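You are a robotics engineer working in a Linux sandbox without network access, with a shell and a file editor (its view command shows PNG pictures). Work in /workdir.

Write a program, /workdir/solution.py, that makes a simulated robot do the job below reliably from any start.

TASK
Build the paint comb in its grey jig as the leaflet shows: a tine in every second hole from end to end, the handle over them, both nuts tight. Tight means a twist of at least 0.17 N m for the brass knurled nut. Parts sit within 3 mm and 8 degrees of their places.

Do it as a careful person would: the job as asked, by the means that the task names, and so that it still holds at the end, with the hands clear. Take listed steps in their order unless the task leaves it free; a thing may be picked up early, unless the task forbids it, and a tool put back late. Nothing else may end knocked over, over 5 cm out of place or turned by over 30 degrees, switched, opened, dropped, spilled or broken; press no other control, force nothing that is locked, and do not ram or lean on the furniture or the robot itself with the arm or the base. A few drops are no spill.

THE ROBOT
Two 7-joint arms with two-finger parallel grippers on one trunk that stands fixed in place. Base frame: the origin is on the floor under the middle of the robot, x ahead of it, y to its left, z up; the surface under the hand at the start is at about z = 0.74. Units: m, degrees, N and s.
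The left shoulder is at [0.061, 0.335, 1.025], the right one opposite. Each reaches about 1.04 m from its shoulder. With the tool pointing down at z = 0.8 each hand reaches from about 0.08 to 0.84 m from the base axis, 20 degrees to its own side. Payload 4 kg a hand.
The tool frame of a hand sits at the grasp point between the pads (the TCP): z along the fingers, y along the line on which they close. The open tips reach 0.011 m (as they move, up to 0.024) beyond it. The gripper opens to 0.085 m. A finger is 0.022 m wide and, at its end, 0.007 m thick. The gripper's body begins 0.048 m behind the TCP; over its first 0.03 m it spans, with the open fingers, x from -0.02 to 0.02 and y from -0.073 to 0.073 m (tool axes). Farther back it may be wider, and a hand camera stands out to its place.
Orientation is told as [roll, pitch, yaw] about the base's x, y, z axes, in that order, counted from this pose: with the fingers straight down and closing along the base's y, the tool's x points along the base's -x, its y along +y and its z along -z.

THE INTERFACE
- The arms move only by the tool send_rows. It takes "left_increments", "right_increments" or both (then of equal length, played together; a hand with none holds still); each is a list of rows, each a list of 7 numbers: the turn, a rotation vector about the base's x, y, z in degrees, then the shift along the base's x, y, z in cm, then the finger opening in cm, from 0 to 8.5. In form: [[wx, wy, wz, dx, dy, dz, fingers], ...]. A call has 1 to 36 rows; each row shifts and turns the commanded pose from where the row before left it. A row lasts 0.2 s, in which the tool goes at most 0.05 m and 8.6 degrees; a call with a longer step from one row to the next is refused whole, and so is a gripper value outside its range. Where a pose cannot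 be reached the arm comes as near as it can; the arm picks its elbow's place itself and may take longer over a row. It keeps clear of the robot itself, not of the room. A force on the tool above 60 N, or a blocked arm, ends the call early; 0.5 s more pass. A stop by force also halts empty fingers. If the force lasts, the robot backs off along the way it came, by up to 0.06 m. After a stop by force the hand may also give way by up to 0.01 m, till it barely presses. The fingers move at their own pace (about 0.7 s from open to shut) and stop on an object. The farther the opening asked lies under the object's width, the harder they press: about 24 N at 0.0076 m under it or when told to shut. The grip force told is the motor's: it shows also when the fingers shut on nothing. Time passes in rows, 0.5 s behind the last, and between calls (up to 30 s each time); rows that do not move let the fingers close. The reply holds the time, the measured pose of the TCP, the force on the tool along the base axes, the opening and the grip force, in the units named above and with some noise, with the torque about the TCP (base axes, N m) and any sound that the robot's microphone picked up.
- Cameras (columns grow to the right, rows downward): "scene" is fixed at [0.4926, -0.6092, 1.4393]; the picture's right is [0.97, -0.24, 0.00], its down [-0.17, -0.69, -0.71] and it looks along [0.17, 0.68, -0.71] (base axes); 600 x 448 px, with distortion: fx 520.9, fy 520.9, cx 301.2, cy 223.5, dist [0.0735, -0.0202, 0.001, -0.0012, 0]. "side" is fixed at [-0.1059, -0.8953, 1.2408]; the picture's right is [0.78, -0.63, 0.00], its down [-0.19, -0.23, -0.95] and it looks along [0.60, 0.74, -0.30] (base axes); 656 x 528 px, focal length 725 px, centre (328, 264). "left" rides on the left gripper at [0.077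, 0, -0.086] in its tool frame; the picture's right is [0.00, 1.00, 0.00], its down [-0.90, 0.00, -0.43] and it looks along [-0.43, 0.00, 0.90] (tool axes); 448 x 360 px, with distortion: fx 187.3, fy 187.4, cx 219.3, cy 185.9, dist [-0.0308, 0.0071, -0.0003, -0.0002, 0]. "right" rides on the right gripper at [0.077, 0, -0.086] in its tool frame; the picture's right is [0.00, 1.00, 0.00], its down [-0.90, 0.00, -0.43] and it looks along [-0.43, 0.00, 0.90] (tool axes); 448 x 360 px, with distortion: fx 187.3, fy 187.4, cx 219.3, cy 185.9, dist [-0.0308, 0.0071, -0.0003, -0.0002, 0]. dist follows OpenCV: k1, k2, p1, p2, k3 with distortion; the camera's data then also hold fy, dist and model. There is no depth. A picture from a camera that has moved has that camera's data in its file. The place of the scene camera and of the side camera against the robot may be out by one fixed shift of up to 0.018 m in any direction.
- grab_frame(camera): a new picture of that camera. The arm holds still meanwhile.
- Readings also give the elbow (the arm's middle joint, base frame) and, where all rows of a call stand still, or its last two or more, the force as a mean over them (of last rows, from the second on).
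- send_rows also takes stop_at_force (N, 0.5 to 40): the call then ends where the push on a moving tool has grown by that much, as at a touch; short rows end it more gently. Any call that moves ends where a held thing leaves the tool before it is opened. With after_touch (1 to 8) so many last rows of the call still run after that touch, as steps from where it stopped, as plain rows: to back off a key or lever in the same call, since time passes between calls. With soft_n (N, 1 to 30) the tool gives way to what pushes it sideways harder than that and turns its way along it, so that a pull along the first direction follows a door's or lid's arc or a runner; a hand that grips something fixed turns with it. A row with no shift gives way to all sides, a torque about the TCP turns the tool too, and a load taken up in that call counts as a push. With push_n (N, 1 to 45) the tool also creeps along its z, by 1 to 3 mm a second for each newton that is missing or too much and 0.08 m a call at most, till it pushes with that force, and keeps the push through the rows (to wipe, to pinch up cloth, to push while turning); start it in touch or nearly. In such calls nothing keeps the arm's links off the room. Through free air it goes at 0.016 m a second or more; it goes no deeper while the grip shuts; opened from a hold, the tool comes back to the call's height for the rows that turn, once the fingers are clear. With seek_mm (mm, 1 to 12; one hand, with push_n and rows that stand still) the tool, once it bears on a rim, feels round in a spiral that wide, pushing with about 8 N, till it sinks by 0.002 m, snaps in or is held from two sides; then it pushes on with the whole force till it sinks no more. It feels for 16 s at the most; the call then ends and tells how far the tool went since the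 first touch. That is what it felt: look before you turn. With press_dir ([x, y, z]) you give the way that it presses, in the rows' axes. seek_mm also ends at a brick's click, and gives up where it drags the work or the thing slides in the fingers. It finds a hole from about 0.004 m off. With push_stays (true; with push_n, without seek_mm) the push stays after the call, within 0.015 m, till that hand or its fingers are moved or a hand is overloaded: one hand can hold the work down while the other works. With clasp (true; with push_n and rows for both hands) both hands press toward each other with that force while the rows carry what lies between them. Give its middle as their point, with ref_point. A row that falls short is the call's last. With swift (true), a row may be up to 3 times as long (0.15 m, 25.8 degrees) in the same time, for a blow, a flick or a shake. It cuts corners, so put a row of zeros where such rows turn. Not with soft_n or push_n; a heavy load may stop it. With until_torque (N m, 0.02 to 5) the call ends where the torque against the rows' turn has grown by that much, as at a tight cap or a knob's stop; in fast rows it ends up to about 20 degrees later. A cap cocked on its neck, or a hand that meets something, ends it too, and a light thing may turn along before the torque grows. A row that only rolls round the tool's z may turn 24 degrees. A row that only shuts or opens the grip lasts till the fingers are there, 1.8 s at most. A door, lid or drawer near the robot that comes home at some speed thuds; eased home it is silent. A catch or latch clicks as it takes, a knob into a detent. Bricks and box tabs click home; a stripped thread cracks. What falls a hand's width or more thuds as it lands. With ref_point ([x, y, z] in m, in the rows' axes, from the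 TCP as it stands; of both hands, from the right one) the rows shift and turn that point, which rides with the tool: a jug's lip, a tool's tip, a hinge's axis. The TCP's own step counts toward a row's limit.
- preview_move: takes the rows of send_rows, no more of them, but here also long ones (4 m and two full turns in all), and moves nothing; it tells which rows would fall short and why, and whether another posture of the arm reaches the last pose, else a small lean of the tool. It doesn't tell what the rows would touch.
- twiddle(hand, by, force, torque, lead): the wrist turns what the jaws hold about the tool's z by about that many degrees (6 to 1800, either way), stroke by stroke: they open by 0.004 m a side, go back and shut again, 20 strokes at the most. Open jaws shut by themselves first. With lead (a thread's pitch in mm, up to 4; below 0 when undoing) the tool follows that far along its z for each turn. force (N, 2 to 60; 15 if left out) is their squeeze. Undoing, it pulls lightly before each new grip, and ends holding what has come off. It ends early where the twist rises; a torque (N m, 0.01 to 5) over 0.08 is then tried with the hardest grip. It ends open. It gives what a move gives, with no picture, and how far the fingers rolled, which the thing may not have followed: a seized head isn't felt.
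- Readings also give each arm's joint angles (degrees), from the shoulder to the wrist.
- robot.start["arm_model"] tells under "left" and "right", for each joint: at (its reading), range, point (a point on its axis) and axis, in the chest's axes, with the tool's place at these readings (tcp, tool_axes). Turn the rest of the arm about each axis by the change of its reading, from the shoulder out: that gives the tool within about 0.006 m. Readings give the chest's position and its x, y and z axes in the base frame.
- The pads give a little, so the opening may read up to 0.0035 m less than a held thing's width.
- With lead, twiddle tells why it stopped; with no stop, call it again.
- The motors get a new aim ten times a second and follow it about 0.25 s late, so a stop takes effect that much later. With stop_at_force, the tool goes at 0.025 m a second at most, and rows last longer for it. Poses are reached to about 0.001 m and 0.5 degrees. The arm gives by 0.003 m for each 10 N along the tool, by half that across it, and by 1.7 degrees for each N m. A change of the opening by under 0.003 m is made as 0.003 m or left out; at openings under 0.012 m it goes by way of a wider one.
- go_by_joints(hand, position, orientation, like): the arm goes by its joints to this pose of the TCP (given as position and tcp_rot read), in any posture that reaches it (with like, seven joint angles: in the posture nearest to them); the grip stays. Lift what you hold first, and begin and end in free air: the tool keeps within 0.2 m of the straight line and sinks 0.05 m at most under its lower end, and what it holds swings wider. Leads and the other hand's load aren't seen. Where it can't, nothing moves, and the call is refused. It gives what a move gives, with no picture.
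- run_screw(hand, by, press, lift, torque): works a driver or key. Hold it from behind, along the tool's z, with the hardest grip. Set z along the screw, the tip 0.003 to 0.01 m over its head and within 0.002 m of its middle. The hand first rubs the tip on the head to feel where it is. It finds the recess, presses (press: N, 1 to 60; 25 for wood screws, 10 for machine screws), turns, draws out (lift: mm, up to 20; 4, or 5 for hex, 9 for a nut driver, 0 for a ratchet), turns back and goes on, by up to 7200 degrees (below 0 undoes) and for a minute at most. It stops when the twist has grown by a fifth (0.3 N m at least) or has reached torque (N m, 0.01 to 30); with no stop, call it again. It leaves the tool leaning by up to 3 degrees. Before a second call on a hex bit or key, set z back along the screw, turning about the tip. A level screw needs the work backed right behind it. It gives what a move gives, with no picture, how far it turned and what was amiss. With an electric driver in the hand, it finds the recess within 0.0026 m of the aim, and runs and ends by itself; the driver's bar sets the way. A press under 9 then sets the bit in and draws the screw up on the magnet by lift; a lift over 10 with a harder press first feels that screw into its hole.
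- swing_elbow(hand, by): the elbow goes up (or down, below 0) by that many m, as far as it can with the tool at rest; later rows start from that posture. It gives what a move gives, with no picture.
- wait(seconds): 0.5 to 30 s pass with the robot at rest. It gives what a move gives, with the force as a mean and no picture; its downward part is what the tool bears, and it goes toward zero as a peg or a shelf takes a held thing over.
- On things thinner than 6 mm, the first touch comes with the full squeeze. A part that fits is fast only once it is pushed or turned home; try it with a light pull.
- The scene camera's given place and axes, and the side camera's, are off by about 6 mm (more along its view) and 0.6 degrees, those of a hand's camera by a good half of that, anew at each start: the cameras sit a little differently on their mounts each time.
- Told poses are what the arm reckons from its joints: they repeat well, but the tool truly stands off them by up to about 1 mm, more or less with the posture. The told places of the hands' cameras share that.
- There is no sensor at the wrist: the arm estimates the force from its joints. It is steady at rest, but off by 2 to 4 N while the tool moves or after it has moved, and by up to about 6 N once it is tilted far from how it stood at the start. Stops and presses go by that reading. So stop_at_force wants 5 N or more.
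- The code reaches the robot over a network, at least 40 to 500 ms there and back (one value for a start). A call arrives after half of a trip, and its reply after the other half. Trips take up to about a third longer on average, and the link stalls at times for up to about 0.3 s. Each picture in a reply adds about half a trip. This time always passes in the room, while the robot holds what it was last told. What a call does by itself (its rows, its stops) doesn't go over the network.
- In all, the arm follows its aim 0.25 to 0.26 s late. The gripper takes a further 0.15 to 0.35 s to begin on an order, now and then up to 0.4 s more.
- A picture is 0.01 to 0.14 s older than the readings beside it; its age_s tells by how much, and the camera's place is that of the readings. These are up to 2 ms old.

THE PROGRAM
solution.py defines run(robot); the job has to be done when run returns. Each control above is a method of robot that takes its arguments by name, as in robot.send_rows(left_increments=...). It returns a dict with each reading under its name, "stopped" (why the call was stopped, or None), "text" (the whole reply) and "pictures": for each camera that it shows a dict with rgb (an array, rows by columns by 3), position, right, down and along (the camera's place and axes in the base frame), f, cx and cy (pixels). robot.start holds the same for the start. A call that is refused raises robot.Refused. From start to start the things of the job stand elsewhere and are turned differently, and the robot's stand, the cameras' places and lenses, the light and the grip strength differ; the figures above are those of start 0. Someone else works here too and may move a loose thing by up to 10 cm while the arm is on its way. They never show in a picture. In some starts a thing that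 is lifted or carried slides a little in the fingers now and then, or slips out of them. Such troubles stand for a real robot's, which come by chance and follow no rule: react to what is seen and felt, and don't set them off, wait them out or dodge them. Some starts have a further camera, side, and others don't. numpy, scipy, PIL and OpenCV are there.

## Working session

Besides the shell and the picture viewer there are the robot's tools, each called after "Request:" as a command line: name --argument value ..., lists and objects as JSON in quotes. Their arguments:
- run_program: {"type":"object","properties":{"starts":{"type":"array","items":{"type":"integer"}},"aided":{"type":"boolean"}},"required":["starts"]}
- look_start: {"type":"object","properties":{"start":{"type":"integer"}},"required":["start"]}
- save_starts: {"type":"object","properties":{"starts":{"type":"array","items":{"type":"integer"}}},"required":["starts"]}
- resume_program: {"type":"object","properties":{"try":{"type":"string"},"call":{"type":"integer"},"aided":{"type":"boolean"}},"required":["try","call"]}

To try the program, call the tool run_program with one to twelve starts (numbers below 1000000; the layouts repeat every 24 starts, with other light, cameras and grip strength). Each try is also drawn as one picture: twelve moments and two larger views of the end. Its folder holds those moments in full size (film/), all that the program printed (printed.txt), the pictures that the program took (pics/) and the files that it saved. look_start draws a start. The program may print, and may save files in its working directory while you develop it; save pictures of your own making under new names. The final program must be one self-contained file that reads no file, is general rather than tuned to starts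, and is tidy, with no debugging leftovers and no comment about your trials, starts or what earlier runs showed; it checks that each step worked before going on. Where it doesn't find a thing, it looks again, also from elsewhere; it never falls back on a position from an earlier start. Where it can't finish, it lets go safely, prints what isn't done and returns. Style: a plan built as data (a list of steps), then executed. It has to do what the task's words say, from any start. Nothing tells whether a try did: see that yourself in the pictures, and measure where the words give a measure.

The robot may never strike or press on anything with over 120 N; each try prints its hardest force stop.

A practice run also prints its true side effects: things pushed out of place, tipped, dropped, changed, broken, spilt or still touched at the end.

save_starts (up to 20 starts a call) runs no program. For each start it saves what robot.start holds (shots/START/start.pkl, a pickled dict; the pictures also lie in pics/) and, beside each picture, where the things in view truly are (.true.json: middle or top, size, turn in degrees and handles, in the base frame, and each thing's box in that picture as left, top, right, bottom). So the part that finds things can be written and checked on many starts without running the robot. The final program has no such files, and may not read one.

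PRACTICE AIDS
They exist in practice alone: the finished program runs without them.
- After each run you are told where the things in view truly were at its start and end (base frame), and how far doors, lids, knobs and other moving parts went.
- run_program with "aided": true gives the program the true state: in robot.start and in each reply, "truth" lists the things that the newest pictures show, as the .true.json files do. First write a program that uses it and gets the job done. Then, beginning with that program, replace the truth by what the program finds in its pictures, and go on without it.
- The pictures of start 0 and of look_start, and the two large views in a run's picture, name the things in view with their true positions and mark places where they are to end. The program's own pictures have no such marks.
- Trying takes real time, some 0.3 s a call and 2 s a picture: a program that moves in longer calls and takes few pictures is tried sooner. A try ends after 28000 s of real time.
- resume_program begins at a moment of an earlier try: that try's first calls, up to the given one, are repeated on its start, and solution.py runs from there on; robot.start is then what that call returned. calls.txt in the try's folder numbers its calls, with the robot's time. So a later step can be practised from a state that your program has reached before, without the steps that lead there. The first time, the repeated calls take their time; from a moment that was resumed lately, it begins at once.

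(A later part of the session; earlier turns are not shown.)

Request:
run_program --starts '[1920,1921,1922,1923,1924,1925,1926,1927,1928,1929,1930,1931]'

```text
start 1920: the program ran to its end; ended at 789 s after 396 calls; force stops 0; side effects: none; picture: runs/070_start1920/film.png
truly, at the start (base frame, m): grey comb jig middle [0.628, 0.05, 0.77], turned -90.0 degrees; drilled comb bar middle [0.578, 0.228, 0.772], turned -173.0 degrees; green-headed tine middle [0.527, -0.183, 0.78], turned -94.0 degrees; green-headed tine middle [0.577, -0.187, 0.78], turned -94.0 degrees; green-headed tine middle [0.627, -0.191, 0.78], turned -94.0 degrees; green-headed tine middle [0.676, -0.195, 0.78], turned -94.0 degrees; green-headed tine middle [0.726, -0.199, 0.78], turned -94.0 degrees; teal comb handle middle [0.678, 0.375, 0.768], turned -156.0 degrees; brass knurled nut middle [0.57, -0.277, 0.754], turned -94.0 degrees; brass knurled nut middle [0.681, -0.244, 0.754], turned 54.0 degrees; comb tine board middle [0.623, -0.236, 0.769], turned -94.0 degrees; comb bar board middle [0.594, 0.316, 0.744], turned -88.0 degrees
truly, at the end (base frame, m): grey comb jig middle [0.628, 0.05, 0.77], turned -90.0 degrees; drilled comb bar middle [0.628, 0.05, 0.815], turned 90.0 degrees; green-headed tine middle [0.628, 0.016, 0.789], turned -45.0 degrees; green-headed tine middle [0.628, 0.086, 0.789], turned -77.0 degrees; green-headed tine middle [0.628, 0.121, 0.789], turned -48.0 degrees; green-headed tine middle [0.628, 0.051, 0.789], turned -75.0 degrees; green-headed tine middle [0.627, -0.019, 0.789], turned -76.0 degrees; teal comb handle middle [0.627, 0.05, 0.83], turned 90.0 degrees; brass knurled nut middle [0.627, -0.044, 0.832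], turned -83.0 degrees; brass knurled nut middle [0.628, 0.144, 0.832], turned 27.0 degrees; comb bar board middle [0.594, 0.316, 0.744], turned -88.0 degrees; comb tine board middle [0.623, -0.236, 0.769], turned -94.0 degrees
The comb is built.

start 1921: the program ran to its end; ended at 721 s after 343 calls; force stops 0; side effects: none; picture: runs/070_start1921/film.png
truly, at the start (base frame, m): grey comb jig middle [0.678, 0.15, 0.77], turned -90.0 degrees; drilled comb bar middle [0.662, 0.422, 0.772], turned -13.0 degrees; green-headed tine middle [0.572, -0.101, 0.78], turned -89.0 degrees; green-headed tine middle [0.622, -0.1, 0.78], turned -89.0 degrees; green-headed tine middle [0.672, -0.099, 0.78], turned -89.0 degrees; green-headed tine middle [0.722, -0.098, 0.78], turned -89.0 degrees; green-headed tine middle [0.772, -0.096, 0.78], turned -89.0 degrees; teal comb handle middle [0.615, 0.569, 0.771], turned -176.0 degrees; brass knurled nut middle [0.616, -0.17, 0.754], turned -24.0 degrees; brass knurled nut middle [0.709, -0.06, 0.754], turned 59.0 degrees; comb tine board middle [0.673, -0.144, 0.769], turned -89.0 degrees; comb bar board middle [0.623, 0.475, 0.744], turned -78.0 degrees
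truly, at the end (base frame, m): grey comb jig middle [0.678, 0.15, 0.77], turned -90.0 degrees; drilled comb bar middle [0.678, 0.149, 0.815], turned -90.0 degrees; green-headed tine middle [0.677, 0.079, 0.789], turned -135.0 degrees; green-headed tine middle [0.677, 0.149, 0.789], turned -76.0 degrees; green-headed tine middle [0.678, 0.219, 0.789], turned -102.0 degrees; green-headed tine middle [0.678, 0.184, 0.789], turned -76.0 degrees; green-headed tine middle [0.677, 0.114, 0.789], turned -69.0 degrees; teal comb handle middle [0.678, 0.149, 0.83], turned 90.0 degrees; brass knurled nut middle [0.677, 0.055, 0.832], turned 7.0 degrees; brass knurled nut middle [0.678, 0.243, 0.832], turned 111.0 degrees; comb bar board middle [0.623, 0.475, 0.744], turned -78.0 degrees
The comb is built.

start 1922: the program ran to its end; ended at 856 s after 466 calls; force stops 0; side effects: none; picture: runs/070_start1922/film.png
truly, at the start (base frame, m): grey comb jig middle [0.678, 0.15, 0.77], turned -90.0 degrees; drilled comb bar middle [0.68, 0.403, 0.772], turned -10.0 degrees; green-headed tine middle [0.58, -0.132, 0.78], turned -90.0 degrees; green-headed tine middle [0.63, -0.133, 0.78], turned -90.0 degrees; green-headed tine middle [0.68, -0.133, 0.78], turned -90.0 degrees; green-headed tine middle [0.73, -0.133, 0.78], turned -90.0 degrees; green-headed tine middle [0.78, -0.134, 0.78], turned -90.0 degrees; teal comb handle middle [0.69, 0.54, 0.768], turned 164.0 degrees; brass knurled nut middle [0.629, -0.223, 0.754], turned -90.0 degrees; brass knurled nut middle [0.735, -0.212, 0.754], turned -80.0 degrees; comb tine board middle [0.68, -0.178, 0.769], turned -90.0 degrees
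truly, at the end (base frame, m): grey comb jig middle [0.678, 0.15, 0.77], turned -90.0 degrees; drilled comb bar middle [0.678, 0.151, 0.815], turned -90.0 degrees; green-headed tine middle [0.677, 0.116, 0.789], turned -51.0 degrees; green-headed tine middle [0.679, 0.186, 0.789], turned -84.0 degrees; green-headed tine middle [0.678, 0.221, 0.789], turned -136.0 degrees; green-headed tine middle [0.678, 0.151, 0.789], turned -86.0 degrees; green-headed tine middle [0.678, 0.081, 0.789], turned -15.0 degrees; teal comb handle middle [0.678, 0.151, 0.83], turned 89.0 degrees; brass knurled nut middle [0.677, 0.057, 0.832], turned -88.0 degrees; brass knurled nut middle [0.679, 0.245, 0.832], turned -67.0 degrees; comb bar board middle [0.652, 0.437, 0.744], turned -82.0 degrees
put a tine into hole 3: the tine slipped out of the fingers
put a tine into hole 3: the tine was laid down for a better grip
put a tine into hole 9: the tine slipped out of the fingers
set the second nut on its stud: the nut slipped out of the fingers
The comb is built.

start 1923: the program ran to its end; ended at 993 s after 448 calls; force stops 0; side effects: none; picture: runs/070_start1923/film.png
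truly, at the start (base frame, m): grey comb jig middle [0.624, 0.044, 0.77], turned -173.0 degrees; drilled comb bar middle [0.611, 0.322, 0.772], turned 168.0 degrees; green-headed tine middle [0.528, -0.155, 0.78], turned -90.0 degrees; green-headed tine middle [0.578, -0.155, 0.78], turned -90.0 degrees; green-headed tine middle [0.628, -0.155, 0.78], turned -90.0 degrees; green-headed tine middle [0.678, -0.155, 0.78], turned -90.0 degrees; green-headed tine middle [0.728, -0.155, 0.78], turned -90.0 degrees; teal comb handle middle [0.569, 0.486, 0.768], turned 46.0 degrees; brass knurled nut middle [0.578, -0.117, 0.754], turned -90.0 degrees; brass knurled nut middle [0.683, -0.212, 0.754], turned 118.0 degrees; comb tine board middle [0.628, -0.2, 0.769], turned -90.0 degrees; comb bar board middle [0.595, 0.406, 0.744], turned -87.0 degrees; comb leaflet middle [0.893, 0.1, 0.873], turned -90.0 degrees
truly, at the end (base frame, m): grey comb jig middle [0.624, 0.044, 0.77], turned -173.0 degrees; drilled comb bar middle [0.623, 0.044, 0.815], turned -174.0 degrees; green-headed tine middle [0.693, 0.051, 0.789], turned 9.0 degrees; green-headed tine middle [0.554, 0.037, 0.789], turned -114.0 degrees; green-headed tine middle [0.589, 0.04, 0.789], turned -78.0 degrees; green-headed tine middle [0.623, 0.044, 0.789], turned 34.0 degrees; green-headed tine middle [0.658, 0.048, 0.789], turned -68.0 degrees; teal comb handle middle [0.623, 0.045, 0.83], turned 6.0 degrees; brass knurled nut middle [0.53, 0.034, 0.832], turned -123.0 degrees; brass knurled nut middle [0.717, 0.054, 0.832], turned 88.0 degrees; comb bar board middle [0.595, 0.406, 0.744], turned -87.0 degrees
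set the first nut on its stud: the nut was laid down for a better grip
The comb is built.

start 1924: the program ran to its end; ended at 1093 s after 515 calls; force stops 0; side effects: none; picture: runs/070_start1924/film.png
truly, at the start (base frame, m): grey comb jig middle [0.728, 0.1, 0.77], turned -90.0 degrees; drilled comb bar middle [0.736, 0.282, 0.754], turned 180.0 degrees; green-headed tine middle [0.622, -0.172, 0.78], turned -94.0 degrees; green-headed tine middle [0.672, -0.176, 0.78], turned -94.0 degrees; green-headed tine middle [0.722, -0.18, 0.78], turned -94.0 degrees; green-headed tine middle [0.772, -0.183, 0.78], turned -94.0 degrees; green-headed tine middle [0.822, -0.187, 0.78], turned -94.0 degrees; teal comb handle middle [0.682, 0.517, 0.771], turned -39.0 degrees; brass knurled nut middle [0.666, -0.266, 0.754], turned -94.0 degrees; brass knurled nut middle [0.765, -0.273, 0.754], turned -94.0 degrees; comb tine board middle [0.719, -0.224, 0.769], turned -94.0 degrees; comb bar board middle [0.707, 0.443, 0.744], turned -95.0 degrees
truly, at the end (base frame, m): grey comb jig middle [0.728, 0.1, 0.77], turned -90.0 degrees; drilled comb bar middle [0.728, 0.1, 0.815], turned 90.0 degrees; green-headed tine middle [0.728, 0.065, 0.789], turned -80.0 degrees; green-headed tine middle [0.728, 0.134, 0.789], turned -73.0 degrees; green-headed tine middle [0.728, 0.17, 0.789], turned 175.0 degrees; green-headed tine middle [0.728, 0.099, 0.789], turned -76.0 degrees; green-headed tine middle [0.727, 0.03, 0.789], turned -25.0 degrees; teal comb handle middle [0.728, 0.099, 0.83], turned -90.0 degrees; brass knurled nut middle [0.729, 0.194, 0.832], turned -73.0 degrees; brass knurled nut middle [0.727, 0.006, 0.832], turned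 -87.0 degrees; comb bar board middle [0.707, 0.443, 0.744], turned -95.0 degrees
lay the bar in the jig: the bar was laid down for a better grip
set the first nut on its stud: the nut slipped out of the fingers
set the second nut on its stud: the nut slipped out of the fingers
The comb is built.

start 1925: the program ran to its end; ended at 798 s after 424 calls; force stops 0; side effects: none; picture: runs/070_start1925/film.png
truly, at the start (base frame, m): grey comb jig middle [0.668, 0.065, 0.77], turned 166.0 degrees; drilled comb bar middle [0.632, 0.348, 0.772], turned 172.0 degrees; green-headed tine middle [0.578, -0.105, 0.78], turned -90.0 degrees; green-headed tine middle [0.628, -0.105, 0.78], turned -90.0 degrees; green-headed tine middle [0.678, -0.105, 0.78], turned -90.0 degrees; green-headed tine middle [0.728, -0.105, 0.78], turned -90.0 degrees; green-headed tine middle [0.778, -0.105, 0.78], turned -90.0 degrees; teal comb handle middle [0.664, 0.543, 0.771], turned 177.0 degrees; brass knurled nut middle [0.628, -0.195, 0.754], turned -90.0 degrees; brass knurled nut middle [0.742, -0.064, 0.754], turned -54.0 degrees; comb tine board middle [0.678, -0.15, 0.769], turned -90.0 degrees
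truly, at the end (base frame, m): grey comb jig middle [0.668, 0.065, 0.77], turned 166.0 degrees; drilled comb bar middle [0.668, 0.066, 0.815], turned 166.0 degrees; green-headed tine middle [0.599, 0.082, 0.789], turned -68.0 degrees; green-headed tine middle [0.633, 0.075, 0.789], turned -100.0 degrees; green-headed tine middle [0.667, 0.066, 0.789], turned -30.0 degrees; green-headed tine middle [0.701, 0.058, 0.789], turned -60.0 degrees; green-headed tine middle [0.735, 0.049, 0.789], turned -59.0 degrees; teal comb handle middle [0.667, 0.066, 0.83], turned 166.0 degrees; brass knurled nut middle [0.759, 0.044, 0.832], turned -113.0 degrees; brass knurled nut middle [0.576, 0.088, 0.832], turned -28.0 degrees; comb bar board middle [0.662, 0.449, 0.744], turned -100.0 degrees
The comb is built.

start 1926: the program ran to its end; ended at 766 s after 404 calls; force stops 0; side effects: none; picture: runs/070_start1926/film.png
truly, at the start (base frame, m): grey comb jig middle [0.629, 0.077, 0.77], turned -148.0 degrees; drilled comb bar middle [0.612, 0.292, 0.772], turned 147.0 degrees; green-headed tine middle [0.528, -0.155, 0.78], turned -90.0 degrees; green-headed tine middle [0.578, -0.155, 0.78], turned -90.0 degrees; green-headed tine middle [0.628, -0.155, 0.78], turned -90.0 degrees; green-headed tine middle [0.678, -0.155, 0.78], turned -90.0 degrees; green-headed tine middle [0.728, -0.155, 0.78], turned -90.0 degrees; teal comb handle middle [0.695, 0.397, 0.768], turned -3.0 degrees; brass knurled nut middle [0.579, -0.108, 0.754], turned -164.0 degrees; brass knurled nut middle [0.678, -0.245, 0.754], turned -90.0 degrees; comb bar board middle [0.605, 0.402, 0.744], turned -93.0 degrees; comb tine board middle [0.628, -0.2, 0.769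], turned -90.0 degrees; comb leaflet middle [0.9, 0.093, 0.873], turned -91.0 degrees
truly, at the end (base frame, m): grey comb jig middle [0.629, 0.077, 0.77], turned -148.0 degrees; drilled comb bar middle [0.629, 0.078, 0.815], turned -148.0 degrees; green-headed tine middle [0.688, 0.115, 0.789], turned -13.0 degrees; green-headed tine middle [0.569, 0.041, 0.789], turned -74.0 degrees; green-headed tine middle [0.659, 0.096, 0.789], turned -73.0 degrees; teal comb handle middle [0.629, 0.078, 0.83], turned 31.0 degrees; brass knurled nut middle [0.549, 0.028, 0.832], turned 105.0 degrees; brass knurled nut middle [0.709, 0.127, 0.832], turned -90.0 degrees; comb bar board middle [0.605, 0.402, 0.744], turned -93.0 degrees
set the first nut on its stud: the fingers did not shut on the nut
The comb is built.

start 1927: the program ran to its end; ended at 950 s after 515 calls; force stops 0; side effects: none; picture: runs/070_start1927/film.png
truly, at the start (base frame, m): grey comb jig middle [0.728, 0.1, 0.77], turned -90.0 degrees; drilled comb bar middle [0.73, 0.299, 0.772], turned -6.0 degrees; green-headed tine middle [0.622, -0.146, 0.78], turned -100.0 degrees; green-headed tine middle [0.671, -0.155, 0.78], turned -100.0 degrees; green-headed tine middle [0.72, -0.163, 0.78], turned -100.0 degrees; green-headed tine middle [0.769, -0.172, 0.78], turned -100.0 degrees; green-headed tine middle [0.819, -0.18, 0.78], turned -100.0 degrees; teal comb handle middle [0.677, 0.495, 0.768], turned -29.0 degrees; brass knurled nut middle [0.673, -0.209, 0.754], turned 128.0 degrees; brass knurled nut middle [0.768, -0.231, 0.754], turned -94.0 degrees; comb tine board middle [0.712, -0.208, 0.769], turned -100.0 degrees
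truly, at the end (base frame, m): grey comb jig middle [0.728, 0.1, 0.77], turned -90.0 degrees; drilled comb bar middle [0.728, 0.101, 0.815], turned -90.0 degrees; green-headed tine middle [0.728, 0.136, 0.789], turned -134.0 degrees; green-headed tine middle [0.729, 0.031, 0.789], turned -171.0 degrees; green-headed tine middle [0.729, 0.171, 0.789], turned -165.0 degrees; green-headed tine middle [0.729, 0.101, 0.789], turned -47.0 degrees; green-headed tine middle [0.728, 0.066, 0.789], turned -90.0 degrees; teal comb handle middle [0.729, 0.102, 0.83], turned -90.0 degrees; brass knurled nut middle [0.729, 0.195, 0.832], turned 117.0 degrees; brass knurled nut middle [0.728, 0.007, 0.832], turned -115.0 degrees; comb bar board middle [0.727, 0.394, 0.744], turned -89.0 degrees
put a tine into hole 1: the tine slipped out of the fingers
put a tine into hole 1: the left arm was stopped: stopped in row 1 (left hand): the held thing left the tool; the commanded pose is now the measured one
put a tine into hole 1: the tine was laid down for a better grip
The comb is built.

start 1928: the program ran to its end; ended at 828 s after 422 calls; force stops 0; side effects: none; picture: runs/070_start1928/film.png
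truly, at the start (base frame, m): grey comb jig middle [0.684, 0.16, 0.77], turned 21.0 degrees; drilled comb bar middle [0.671, 0.466, 0.772], turned -1.0 degrees; green-headed tine middle [0.575, -0.072, 0.78], turned -93.0 degrees; green-headed tine middle [0.625, -0.075, 0.78], turned -93.0 degrees; green-headed tine middle [0.675, -0.078, 0.78], turned -93.0 degrees; green-headed tine middle [0.725, -0.081, 0.78], turned -93.0 degrees; green-headed tine middle [0.775, -0.084, 0.78], turned -93.0 degrees; teal comb handle middle [0.645, 0.554, 0.771], turned -25.0 degrees; brass knurled nut middle [0.618, -0.146, 0.754], turned -28.0 degrees; brass knurled nut middle [0.729, -0.142, 0.754], turned -115.0 degrees; comb tine board middle [0.672, -0.123, 0.769], turned -93.0 degrees
truly, at the end (base frame, m): grey comb jig middle [0.684, 0.16, 0.77], turned 21.0 degrees; drilled comb bar middle [0.683, 0.16, 0.815], turned 21.0 degrees; green-headed tine middle [0.749, 0.185, 0.789], turned -20.0 degrees; green-headed tine middle [0.618, 0.135, 0.789], turned -86.0 degrees; green-headed tine middle [0.651, 0.148, 0.789], turned 138.0 degrees; green-headed tine middle [0.683, 0.16, 0.789], turned -84.0 degrees; green-headed tine middle [0.716, 0.172, 0.789], turned -152.0 degrees; teal comb handle middle [0.683, 0.16, 0.83], turned 21.0 degrees; brass knurled nut middle [0.596, 0.126, 0.832], turned -24.0 degrees; brass knurled nut middle [0.771, 0.194, 0.832], turned -111.0 degrees; comb bar board middle [0.672, 0.516, 0.744], turned -91.0 degrees
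set the handle over the tines: the handle is not where it was seen
The comb is built.

start 1929: the program ran to its end; ended at 711 s after 369 calls; force stops 0; side effects: none; picture: runs/070_start1929/film.png
truly, at the start (base frame, m): grey comb jig middle [0.678, 0.25, 0.77], turned -90.0 degrees; drilled comb bar middle [0.65, 0.486, 0.772], turned 0.0 degrees; green-headed tine middle [0.578, -0.005, 0.78], turned -90.0 degrees; green-headed tine middle [0.628, -0.005, 0.78], turned -90.0 degrees; green-headed tine middle [0.678, -0.005, 0.78], turned -90.0 degrees; green-headed tine middle [0.728, -0.005, 0.78], turned -90.0 degrees; green-headed tine middle [0.778, -0.005, 0.78], turned -90.0 degrees; teal comb handle middle [0.681, 0.616, 0.771], turned -169.0 degrees; brass knurled nut middle [0.631, -0.077, 0.754], turned -107.0 degrees; brass knurled nut middle [0.728, -0.095, 0.754], turned -90.0 degrees; comb tine board middle [0.678, -0.05, 0.769], turned -90.0 degrees
truly, at the end (base frame, m): grey comb jig middle [0.678, 0.25, 0.77], turned -90.0 degrees; drilled comb bar middle [0.678, 0.249, 0.815], turned -90.0 degrees; green-headed tine middle [0.678, 0.214, 0.789], turned -106.0 degrees; green-headed tine middle [0.678, 0.284, 0.789], turned -76.0 degrees; green-headed tine middle [0.679, 0.319, 0.789], turned 14.0 degrees; green-headed tine middle [0.678, 0.249, 0.789], turned -107.0 degrees; green-headed tine middle [0.677, 0.179, 0.789], turned -177.0 degrees; teal comb handle middle [0.678, 0.25, 0.83], turned 90.0 degrees; brass knurled nut middle [0.679, 0.343, 0.832], turned -72.0 degrees; brass knurled nut middle [0.678, 0.155, 0.832], turned -98.0 degrees; comb bar board middle [0.65, 0.536, 0.744], turned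 -90.0 degrees
put a tine into hole 5: the tine slipped out of the fingers
put a tine into hole 7: the tine slipped out of the fingers
The comb is built.

start 1930: the program ran to its end; ended at 1018 s after 452 calls; force stops 0; side effects: none; picture: runs/070_start1930/film.png
truly, at the start (base frame, m): grey comb jig middle [0.677, 0.07, 0.77], turned -177.0 degrees; drilled comb bar middle [0.615, 0.375, 0.772], turned 108.0 degrees; green-headed tine middle [0.565, -0.075, 0.78], turned -90.0 degrees; green-headed tine middle [0.615, -0.075, 0.78], turned -90.0 degrees; green-headed tine middle [0.665, -0.075, 0.78], turned -90.0 degrees; green-headed tine middle [0.715, -0.075, 0.78], turned -90.0 degrees; green-headed tine middle [0.765, -0.075, 0.78], turned -90.0 degrees; teal comb handle middle [0.756, 0.466, 0.768], turned 89.0 degrees; brass knurled nut middle [0.615, -0.165, 0.754], turned -90.0 degrees; brass knurled nut middle [0.715, -0.125, 0.754], turned -70.0 degrees; comb tine board middle [0.665, -0.12, 0.769], turned -90.0 degrees; comb leaflet middle [0.938, 0.139, 0.873], turned -90.0 degrees
truly, at the end (base frame, m): grey comb jig middle [0.677, 0.07, 0.77], turned -177.0 degrees; drilled comb bar middle [0.677, 0.07, 0.815], turned -177.0 degrees; green-headed tine middle [0.746, 0.074, 0.789], turned -102.0 degrees; green-headed tine middle [0.606, 0.067, 0.789], turned -71.0 degrees; green-headed tine middle [0.642, 0.069, 0.789], turned 135.0 degrees; green-headed tine middle [0.676, 0.07, 0.789], turned -72.0 degrees; green-headed tine middle [0.711, 0.071, 0.789], turned -65.0 degrees; teal comb handle middle [0.676, 0.07, 0.83], turned 2.0 degrees; brass knurled nut middle [0.771, 0.074, 0.832], turned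 -60.0 degrees; brass knurled nut middle [0.583, 0.066, 0.832], turned -127.0 degrees; comb bar board middle [0.647, 0.484, 0.744], turned -79.0 degrees
set the second nut on its stud: the fingers did not shut on the nut
The comb is built.

start 1931: the program ran to its end; ended at 706 s after 340 calls; force stops 0; side effects: none; picture: runs/070_start1931/film.png
truly, at the start (base frame, m): grey comb jig middle [0.678, 0.1, 0.77], turned -90.0 degrees; drilled comb bar middle [0.678, 0.377, 0.772], turned 1.0 degrees; green-headed tine middle [0.567, -0.179, 0.78], turned -87.0 degrees; green-headed tine middle [0.617, -0.177, 0.78], turned -87.0 degrees; green-headed tine middle [0.667, -0.174, 0.78], turned -87.0 degrees; green-headed tine middle [0.717, -0.171, 0.78], turned -87.0 degrees; green-headed tine middle [0.767, -0.168, 0.78], turned -87.0 degrees; teal comb handle middle [0.629, 0.48, 0.771], turned 3.0 degrees; brass knurled nut middle [0.616, -0.22, 0.754], turned -162.0 degrees; brass knurled nut middle [0.713, -0.109, 0.754], turned 45.0 degrees; comb tine board middle [0.669, -0.219, 0.769], turned -87.0 degrees
truly, at the end (base frame, m): grey comb jig middle [0.678, 0.1, 0.77], turned -90.0 degrees; drilled comb bar middle [0.678, 0.101, 0.815], turned -90.0 degrees; green-headed tine middle [0.677, 0.031, 0.789], turned -138.0 degrees; green-headed tine middle [0.678, 0.066, 0.789], turned -79.0 degrees; green-headed tine middle [0.679, 0.136, 0.789], turned -63.0 degrees; green-headed tine middle [0.679, 0.171, 0.789], turned -136.0 degrees; green-headed tine middle [0.678, 0.101, 0.789], turned -102.0 degrees; teal comb handle middle [0.678, 0.102, 0.83], turned -91.0 degrees; brass knurled nut middle [0.677, 0.007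, 0.832], turned 130.0 degrees; brass knurled nut middle [0.679, 0.195, 0.832], turned 68.0 degrees; comb bar board middle [0.67, 0.394, 0.744], turned -96.0 degrees
The comb is built.
```

```bash
cd /workdir && cat tmp/tightstat.py | head -30; python tmp/tightstat.py 070 2>&1 | tail -30; ls runs/070_start1926 runs/070_start1926/film
```

```text
import re,glob,sys
for r in sorted(glob.glob('runs/063_*')):
    L=open(r+'/debug.txt').read().split('\n')
    out=[];cur=None
    for i,l in enumerate(L):
        m=re.search(r'screw (\w+) (\S+) (\S+)',l)
        if m: cur=dict(s=m.group(1)[0]+m.group(2),tw=[],g=0,turned=0,F=0);out.append(cur)
        if cur is None: continue
        if 'STEP' in l or 'SETBACK' in l: cur=None; continue
        m=re.search(r' nut (\d+) \(',l)
        if m: cur['turned']=int(m.group(1))
        m=re.search(r' w 0.02[2-5]\d* ([\d.]+)',l)
        if m and 'rolled' not in l: cur['g']=float(m.group(1))
        m=re.search(r'F \[(.*?)\]',l)
        if m: cur['F']=max(cur['F'],max(abs(float(x)) for x in m.group(1).split(',')))
        m=re.search(r'fingers rolled: (\S+?)\'?,',l)
        if m: cur['tw'].append((cur['turned'],m.group(1)))
    print(r[5:],' | '.join(f"{c['s']} g{c['g']:.0f} F{c['F']:.0f} {c['tw']}".replace("'",'') for c in out[:3]))
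063_start1450 r0 g23 F4 [(2239, 2.0)] | l-25 g23 F5 [(2162, 1.0)]
063_start1451 l0 g25 F2 [(2241, 2.0)] | r0 g25 F3 [(2240, 19.0)]
063_start1452 l0 g19 F5 [(2240, 30.0), (2520, 30.0), (2800, 17.0)] | r0 g19 F5 [(2240, 30.0), (2274, 2.0)]
063_start1453 l0 g26 F7 [(2240, 2.0)] | r0 g26 F4 [(2233, 18.0)]
063_start1454 l0 g22 F4 [(2260, 18.0)] | l0 g22 F5 [(2114, 17.0)]
063_start1455 l0 g37 F5 [(2258, 2.0)] | l0 g41 F6 [(2257, 2.0)]
063_start1456 l0 g33 F6 [(2247, 2.0)] | r0 g35 F3 [(2191, 2.0)]
063_start1457 l0 g38 F4 [(2253, 2.0)] | l0 g38 F3 [(2256, 1.0)]
063_start1458 l0 g28 F4 [(2182, 2.0)] | r0 g27 F4 [(2189, 17.0)]
063_start1459 l0 g35 F5 [(2250, 1.0)] | l0 g34 F4 [(2242, 2.0)]
063_start1469 l0 g27 F3 [] | l0 g27 F4 [(2197, 2.0)] | l-25 g26 F6 [(2188, 2.0)]
063_start1474 r0 g36 F5 [(2244, 2.0)] | l-25 g32 F4 [(2243, 2.0)]
runs/070_start1926:
calls.txt
ckpt.pkl
debug.txt
film
film.png
log.pkl
pics
printed.txt
solution.py

runs/070_start1926/film:
00_0s.png
01_26s.png
02_69s.png
03_93s.png
04_137s.png
05_176s.png
06_246s.png
07_304s.png
08_426s.png
09_533s.png
10_699s.png
11_766s.png
```

View /workdir/runs/070_start1926/film.png

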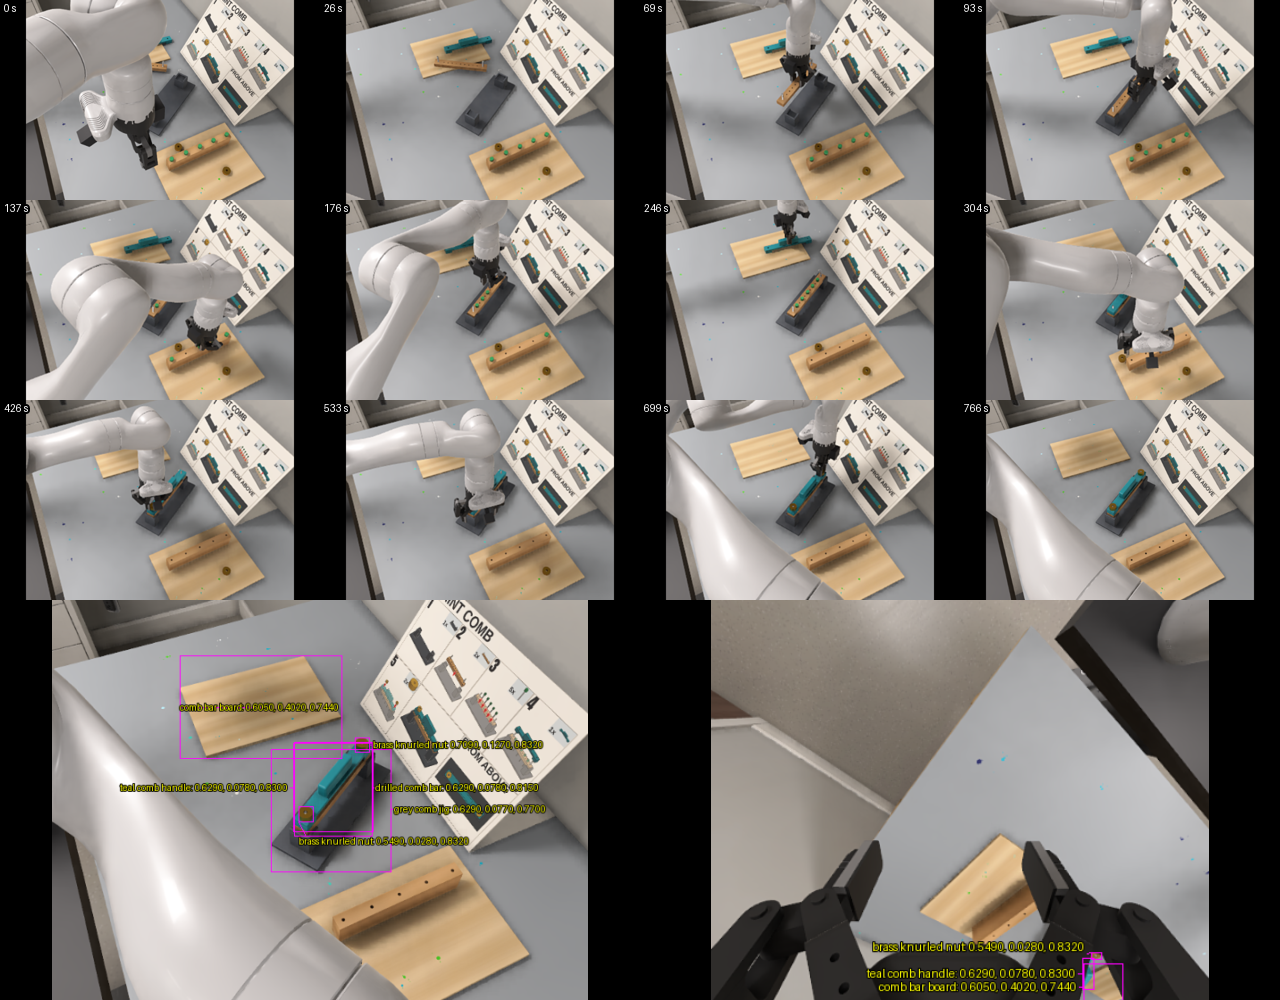

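```bash
cd /workdir && sed -i "s#glob.glob('runs/063_\*')#glob.glob('runs/%s_*'%sys.argv[1])#" tmp/tightstat.py && python tmp/tightstat.py 070; for r in runs/070_*; do echo "$r: $(grep -h 'rolled' $r/debug.txt | grep -o "stopped[^]]*" | cut -c1-130 | tr '\n' '|')"; done | cut -c1-420; grep -h "SETBACK" runs/070_*/debug.txt | cut -c1-140; grep -h " sits " runs/070_*/debug.txt | awk '{print $4, $NF}' | sort -k1,1 -k2,2n | awk '{a[$1]=a[$1]" "$2} END{for(k in a) print k, a[k]}'
```

```text
070_start1920 l0 g29 F5 [(2225, 17.0)] | r0 g29 F4 [(2240, 18.0)]
070_start1921 l0 g30 F4 [(2189, 2.0)] | l0 g30 F5 [(2206, 2.0)]
070_start1922 l0 g37 F4 [(2257, 2.0)] | l0 g39 F4 [(2246, 2.0)]
070_start1923 l0 g23 F3 [(2178, 2.0)] | l-8 g23 F5 [(2160, 1.0)]
070_start1924 l0 g35 F4 [(2254, 2.0)] | l-16 g36 F7 [(2244, 2.0)]
070_start1925 l0 g27 F6 [(2226, 2.0)] | l-25 g27 F5 [(2204, 1.0)]
070_start1926 r0 g35 F5 [(2259, 1.0)] | l0 g39 F3 [(2243, 2.0)]
070_start1927 l0 g30 F2 [(2242, 2.0)] | l-16 g32 F4 [(2250, 1.0)]
070_start1928 l0 g20 F5 [(2209, 2.0)] | l-8 g21 F5 [(2248, 2.0)]
070_start1929 l0 g28 F5 [(2213, 11.0)] | l0 g26 F5 [(2176, 1.0)]
070_start1930 r0 g41 F4 [(2254, 2.0)] | l-20 g43 F4 [(2260, 2.0)]
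070_start1931 l0 g20 F3 [(2241, 2.0)] | r0 g20 F3 [(2240, 17.0)]
runs/070_start1920: stopped: the twist at the wrist rose to the torque asked for|stopped: the twist at the wrist rose to the torque asked for|
runs/070_start1921: stopped: the twist at the wrist rose to the torque asked for|stopped: the twist at the wrist rose to the torque asked for|
runs/070_start1922: stopped: the twist at the wrist rose to the torque asked for|stopped: the twist at the wrist rose to the torque asked for|
runs/070_start1923: stopped: the twist at the wrist rose to the torque asked for|stopped: the twist at the wrist rose to the torque asked for|
runs/070_start1924: stopped: the twist at the wrist rose to the torque asked for|stopped: the twist at the wrist rose to the torque asked for|
runs/070_start1925: stopped: the twist at the wrist rose to the torque asked for|stopped: the twist at the wrist rose to the torque asked for|
runs/070_start1926: stopped: the twist at the wrist rose to the torque asked for|stopped: the twist at the wrist rose to the torque asked for|
runs/070_start1927: stopped: the twist at the wrist rose to the torque asked for|stopped: the twist at the wrist rose to the torque asked for|
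runs/070_start1928: stopped: the twist at the wrist rose to the torque asked for|stopped: the twist at the wrist rose to the torque asked for|
runs/070_start1929: stopped: the twist at the wrist rose to the torque asked for|stopped: the twist at the wrist rose to the torque asked for|
runs/070_start1930: stopped: the twist at the wrist rose to the torque asked for|stopped: the twist at the wrist rose to the torque asked for|
runs/070_start1931: stopped: the twist at the wrist rose to the torque asked for|stopped: the twist at the wrist rose to the torque asked for|
 142.2 #83 SETBACK put a tine into hole 3 the tine slipped out of the fingers 
 181.1 #105 SETBACK put a tine into hole 3 the tine was laid down for a better grip 
 318.6 #198 SETBACK put a tine into hole 9 the tine slipped out of the fingers 
 634.4 #364 SETBACK set the second nut on its stud the nut slipped out of the fingers 
 422.5 #215 SETBACK set the first nut on its stud the nut was laid down for a better grip 
 134.2 #56 SETBACK lay the bar in the jig the bar was laid down for a better grip 
 442.4 #228 SETBACK set the first nut on its stud the nut slipped out of the fingers 
 721.9 #349 SETBACK set the second nut on its stud the nut slipped out of the fingers 
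 295.8 #180 SETBACK set the first nut on its stud the fingers did not shut on the nut 
 111.7 #61 SETBACK put a tine into hole 1 the tine slipped out of the fingers 
 142.2 #78 SETBACK put a tine into hole 1 the left arm was stopped: stopped in row 1 (left hand): the held thing left the tool; the commande
 193.5 #105 SETBACK put a tine into hole 1 the tine was laid down for a better grip 
 238.2 #145 SETBACK set the handle over the tines the handle is not where it was seen 
 159.3 #97 SETBACK put a tine into hole 5 the tine slipped out of the fingers 
 219.7 #134 SETBACK put a tine into hole 7 the tine slipped out of the fingers 
 620.9 #286 SETBACK set the second nut on its stud the fingers did not shut on the nut 
nut  0.63 0.72 0.72 0.72 0.74 0.76 0.76 0.76 0.76 0.77 0.78 0.79 0.8 0.8 0.8 0.8 0.8 0.81 0.81 0.81 0.81 0.82 0.82 0.82 0.83 0.83 0.83 0.83 0.84 0.84 0.84 0.85 0.85 0.85 0.85 0.86 0.86 0.86 0.87 0.88 0.88 0.9 0.91 0.91 0.91 0.92 0.92 1.0
handle  0.69 0.75 0.75 0.8 0.85 0.85 0.9 0.93 0.93 0.94 0.95 0.96
tine  0.63 0.86 0.86 0.93 0.93 0.93 0.93 0.93 0.93 0.93 0.93 0.93 0.93 0.93 0.93 0.93 1.0 1.0 1.0 1.0 1.0 1.0 1.0 1.0 1.0 1.0 1.0 1.0 1.0 1.0 1.0 1.0 1.0 1.0 1.0 1.0 1.0 1.0 1.0 1.0 1.0 1.0 1.0 1.0 1.0 1.0 1.0 1.0 1.0 1.0 1.0 1.0 1.0 1.0 1.0 1.0 1.0 1.0
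bar  0.77 0.84 0.85 0.86 0.86 0.87 0.87 0.87 0.88 0.89 0.89 0.91
```

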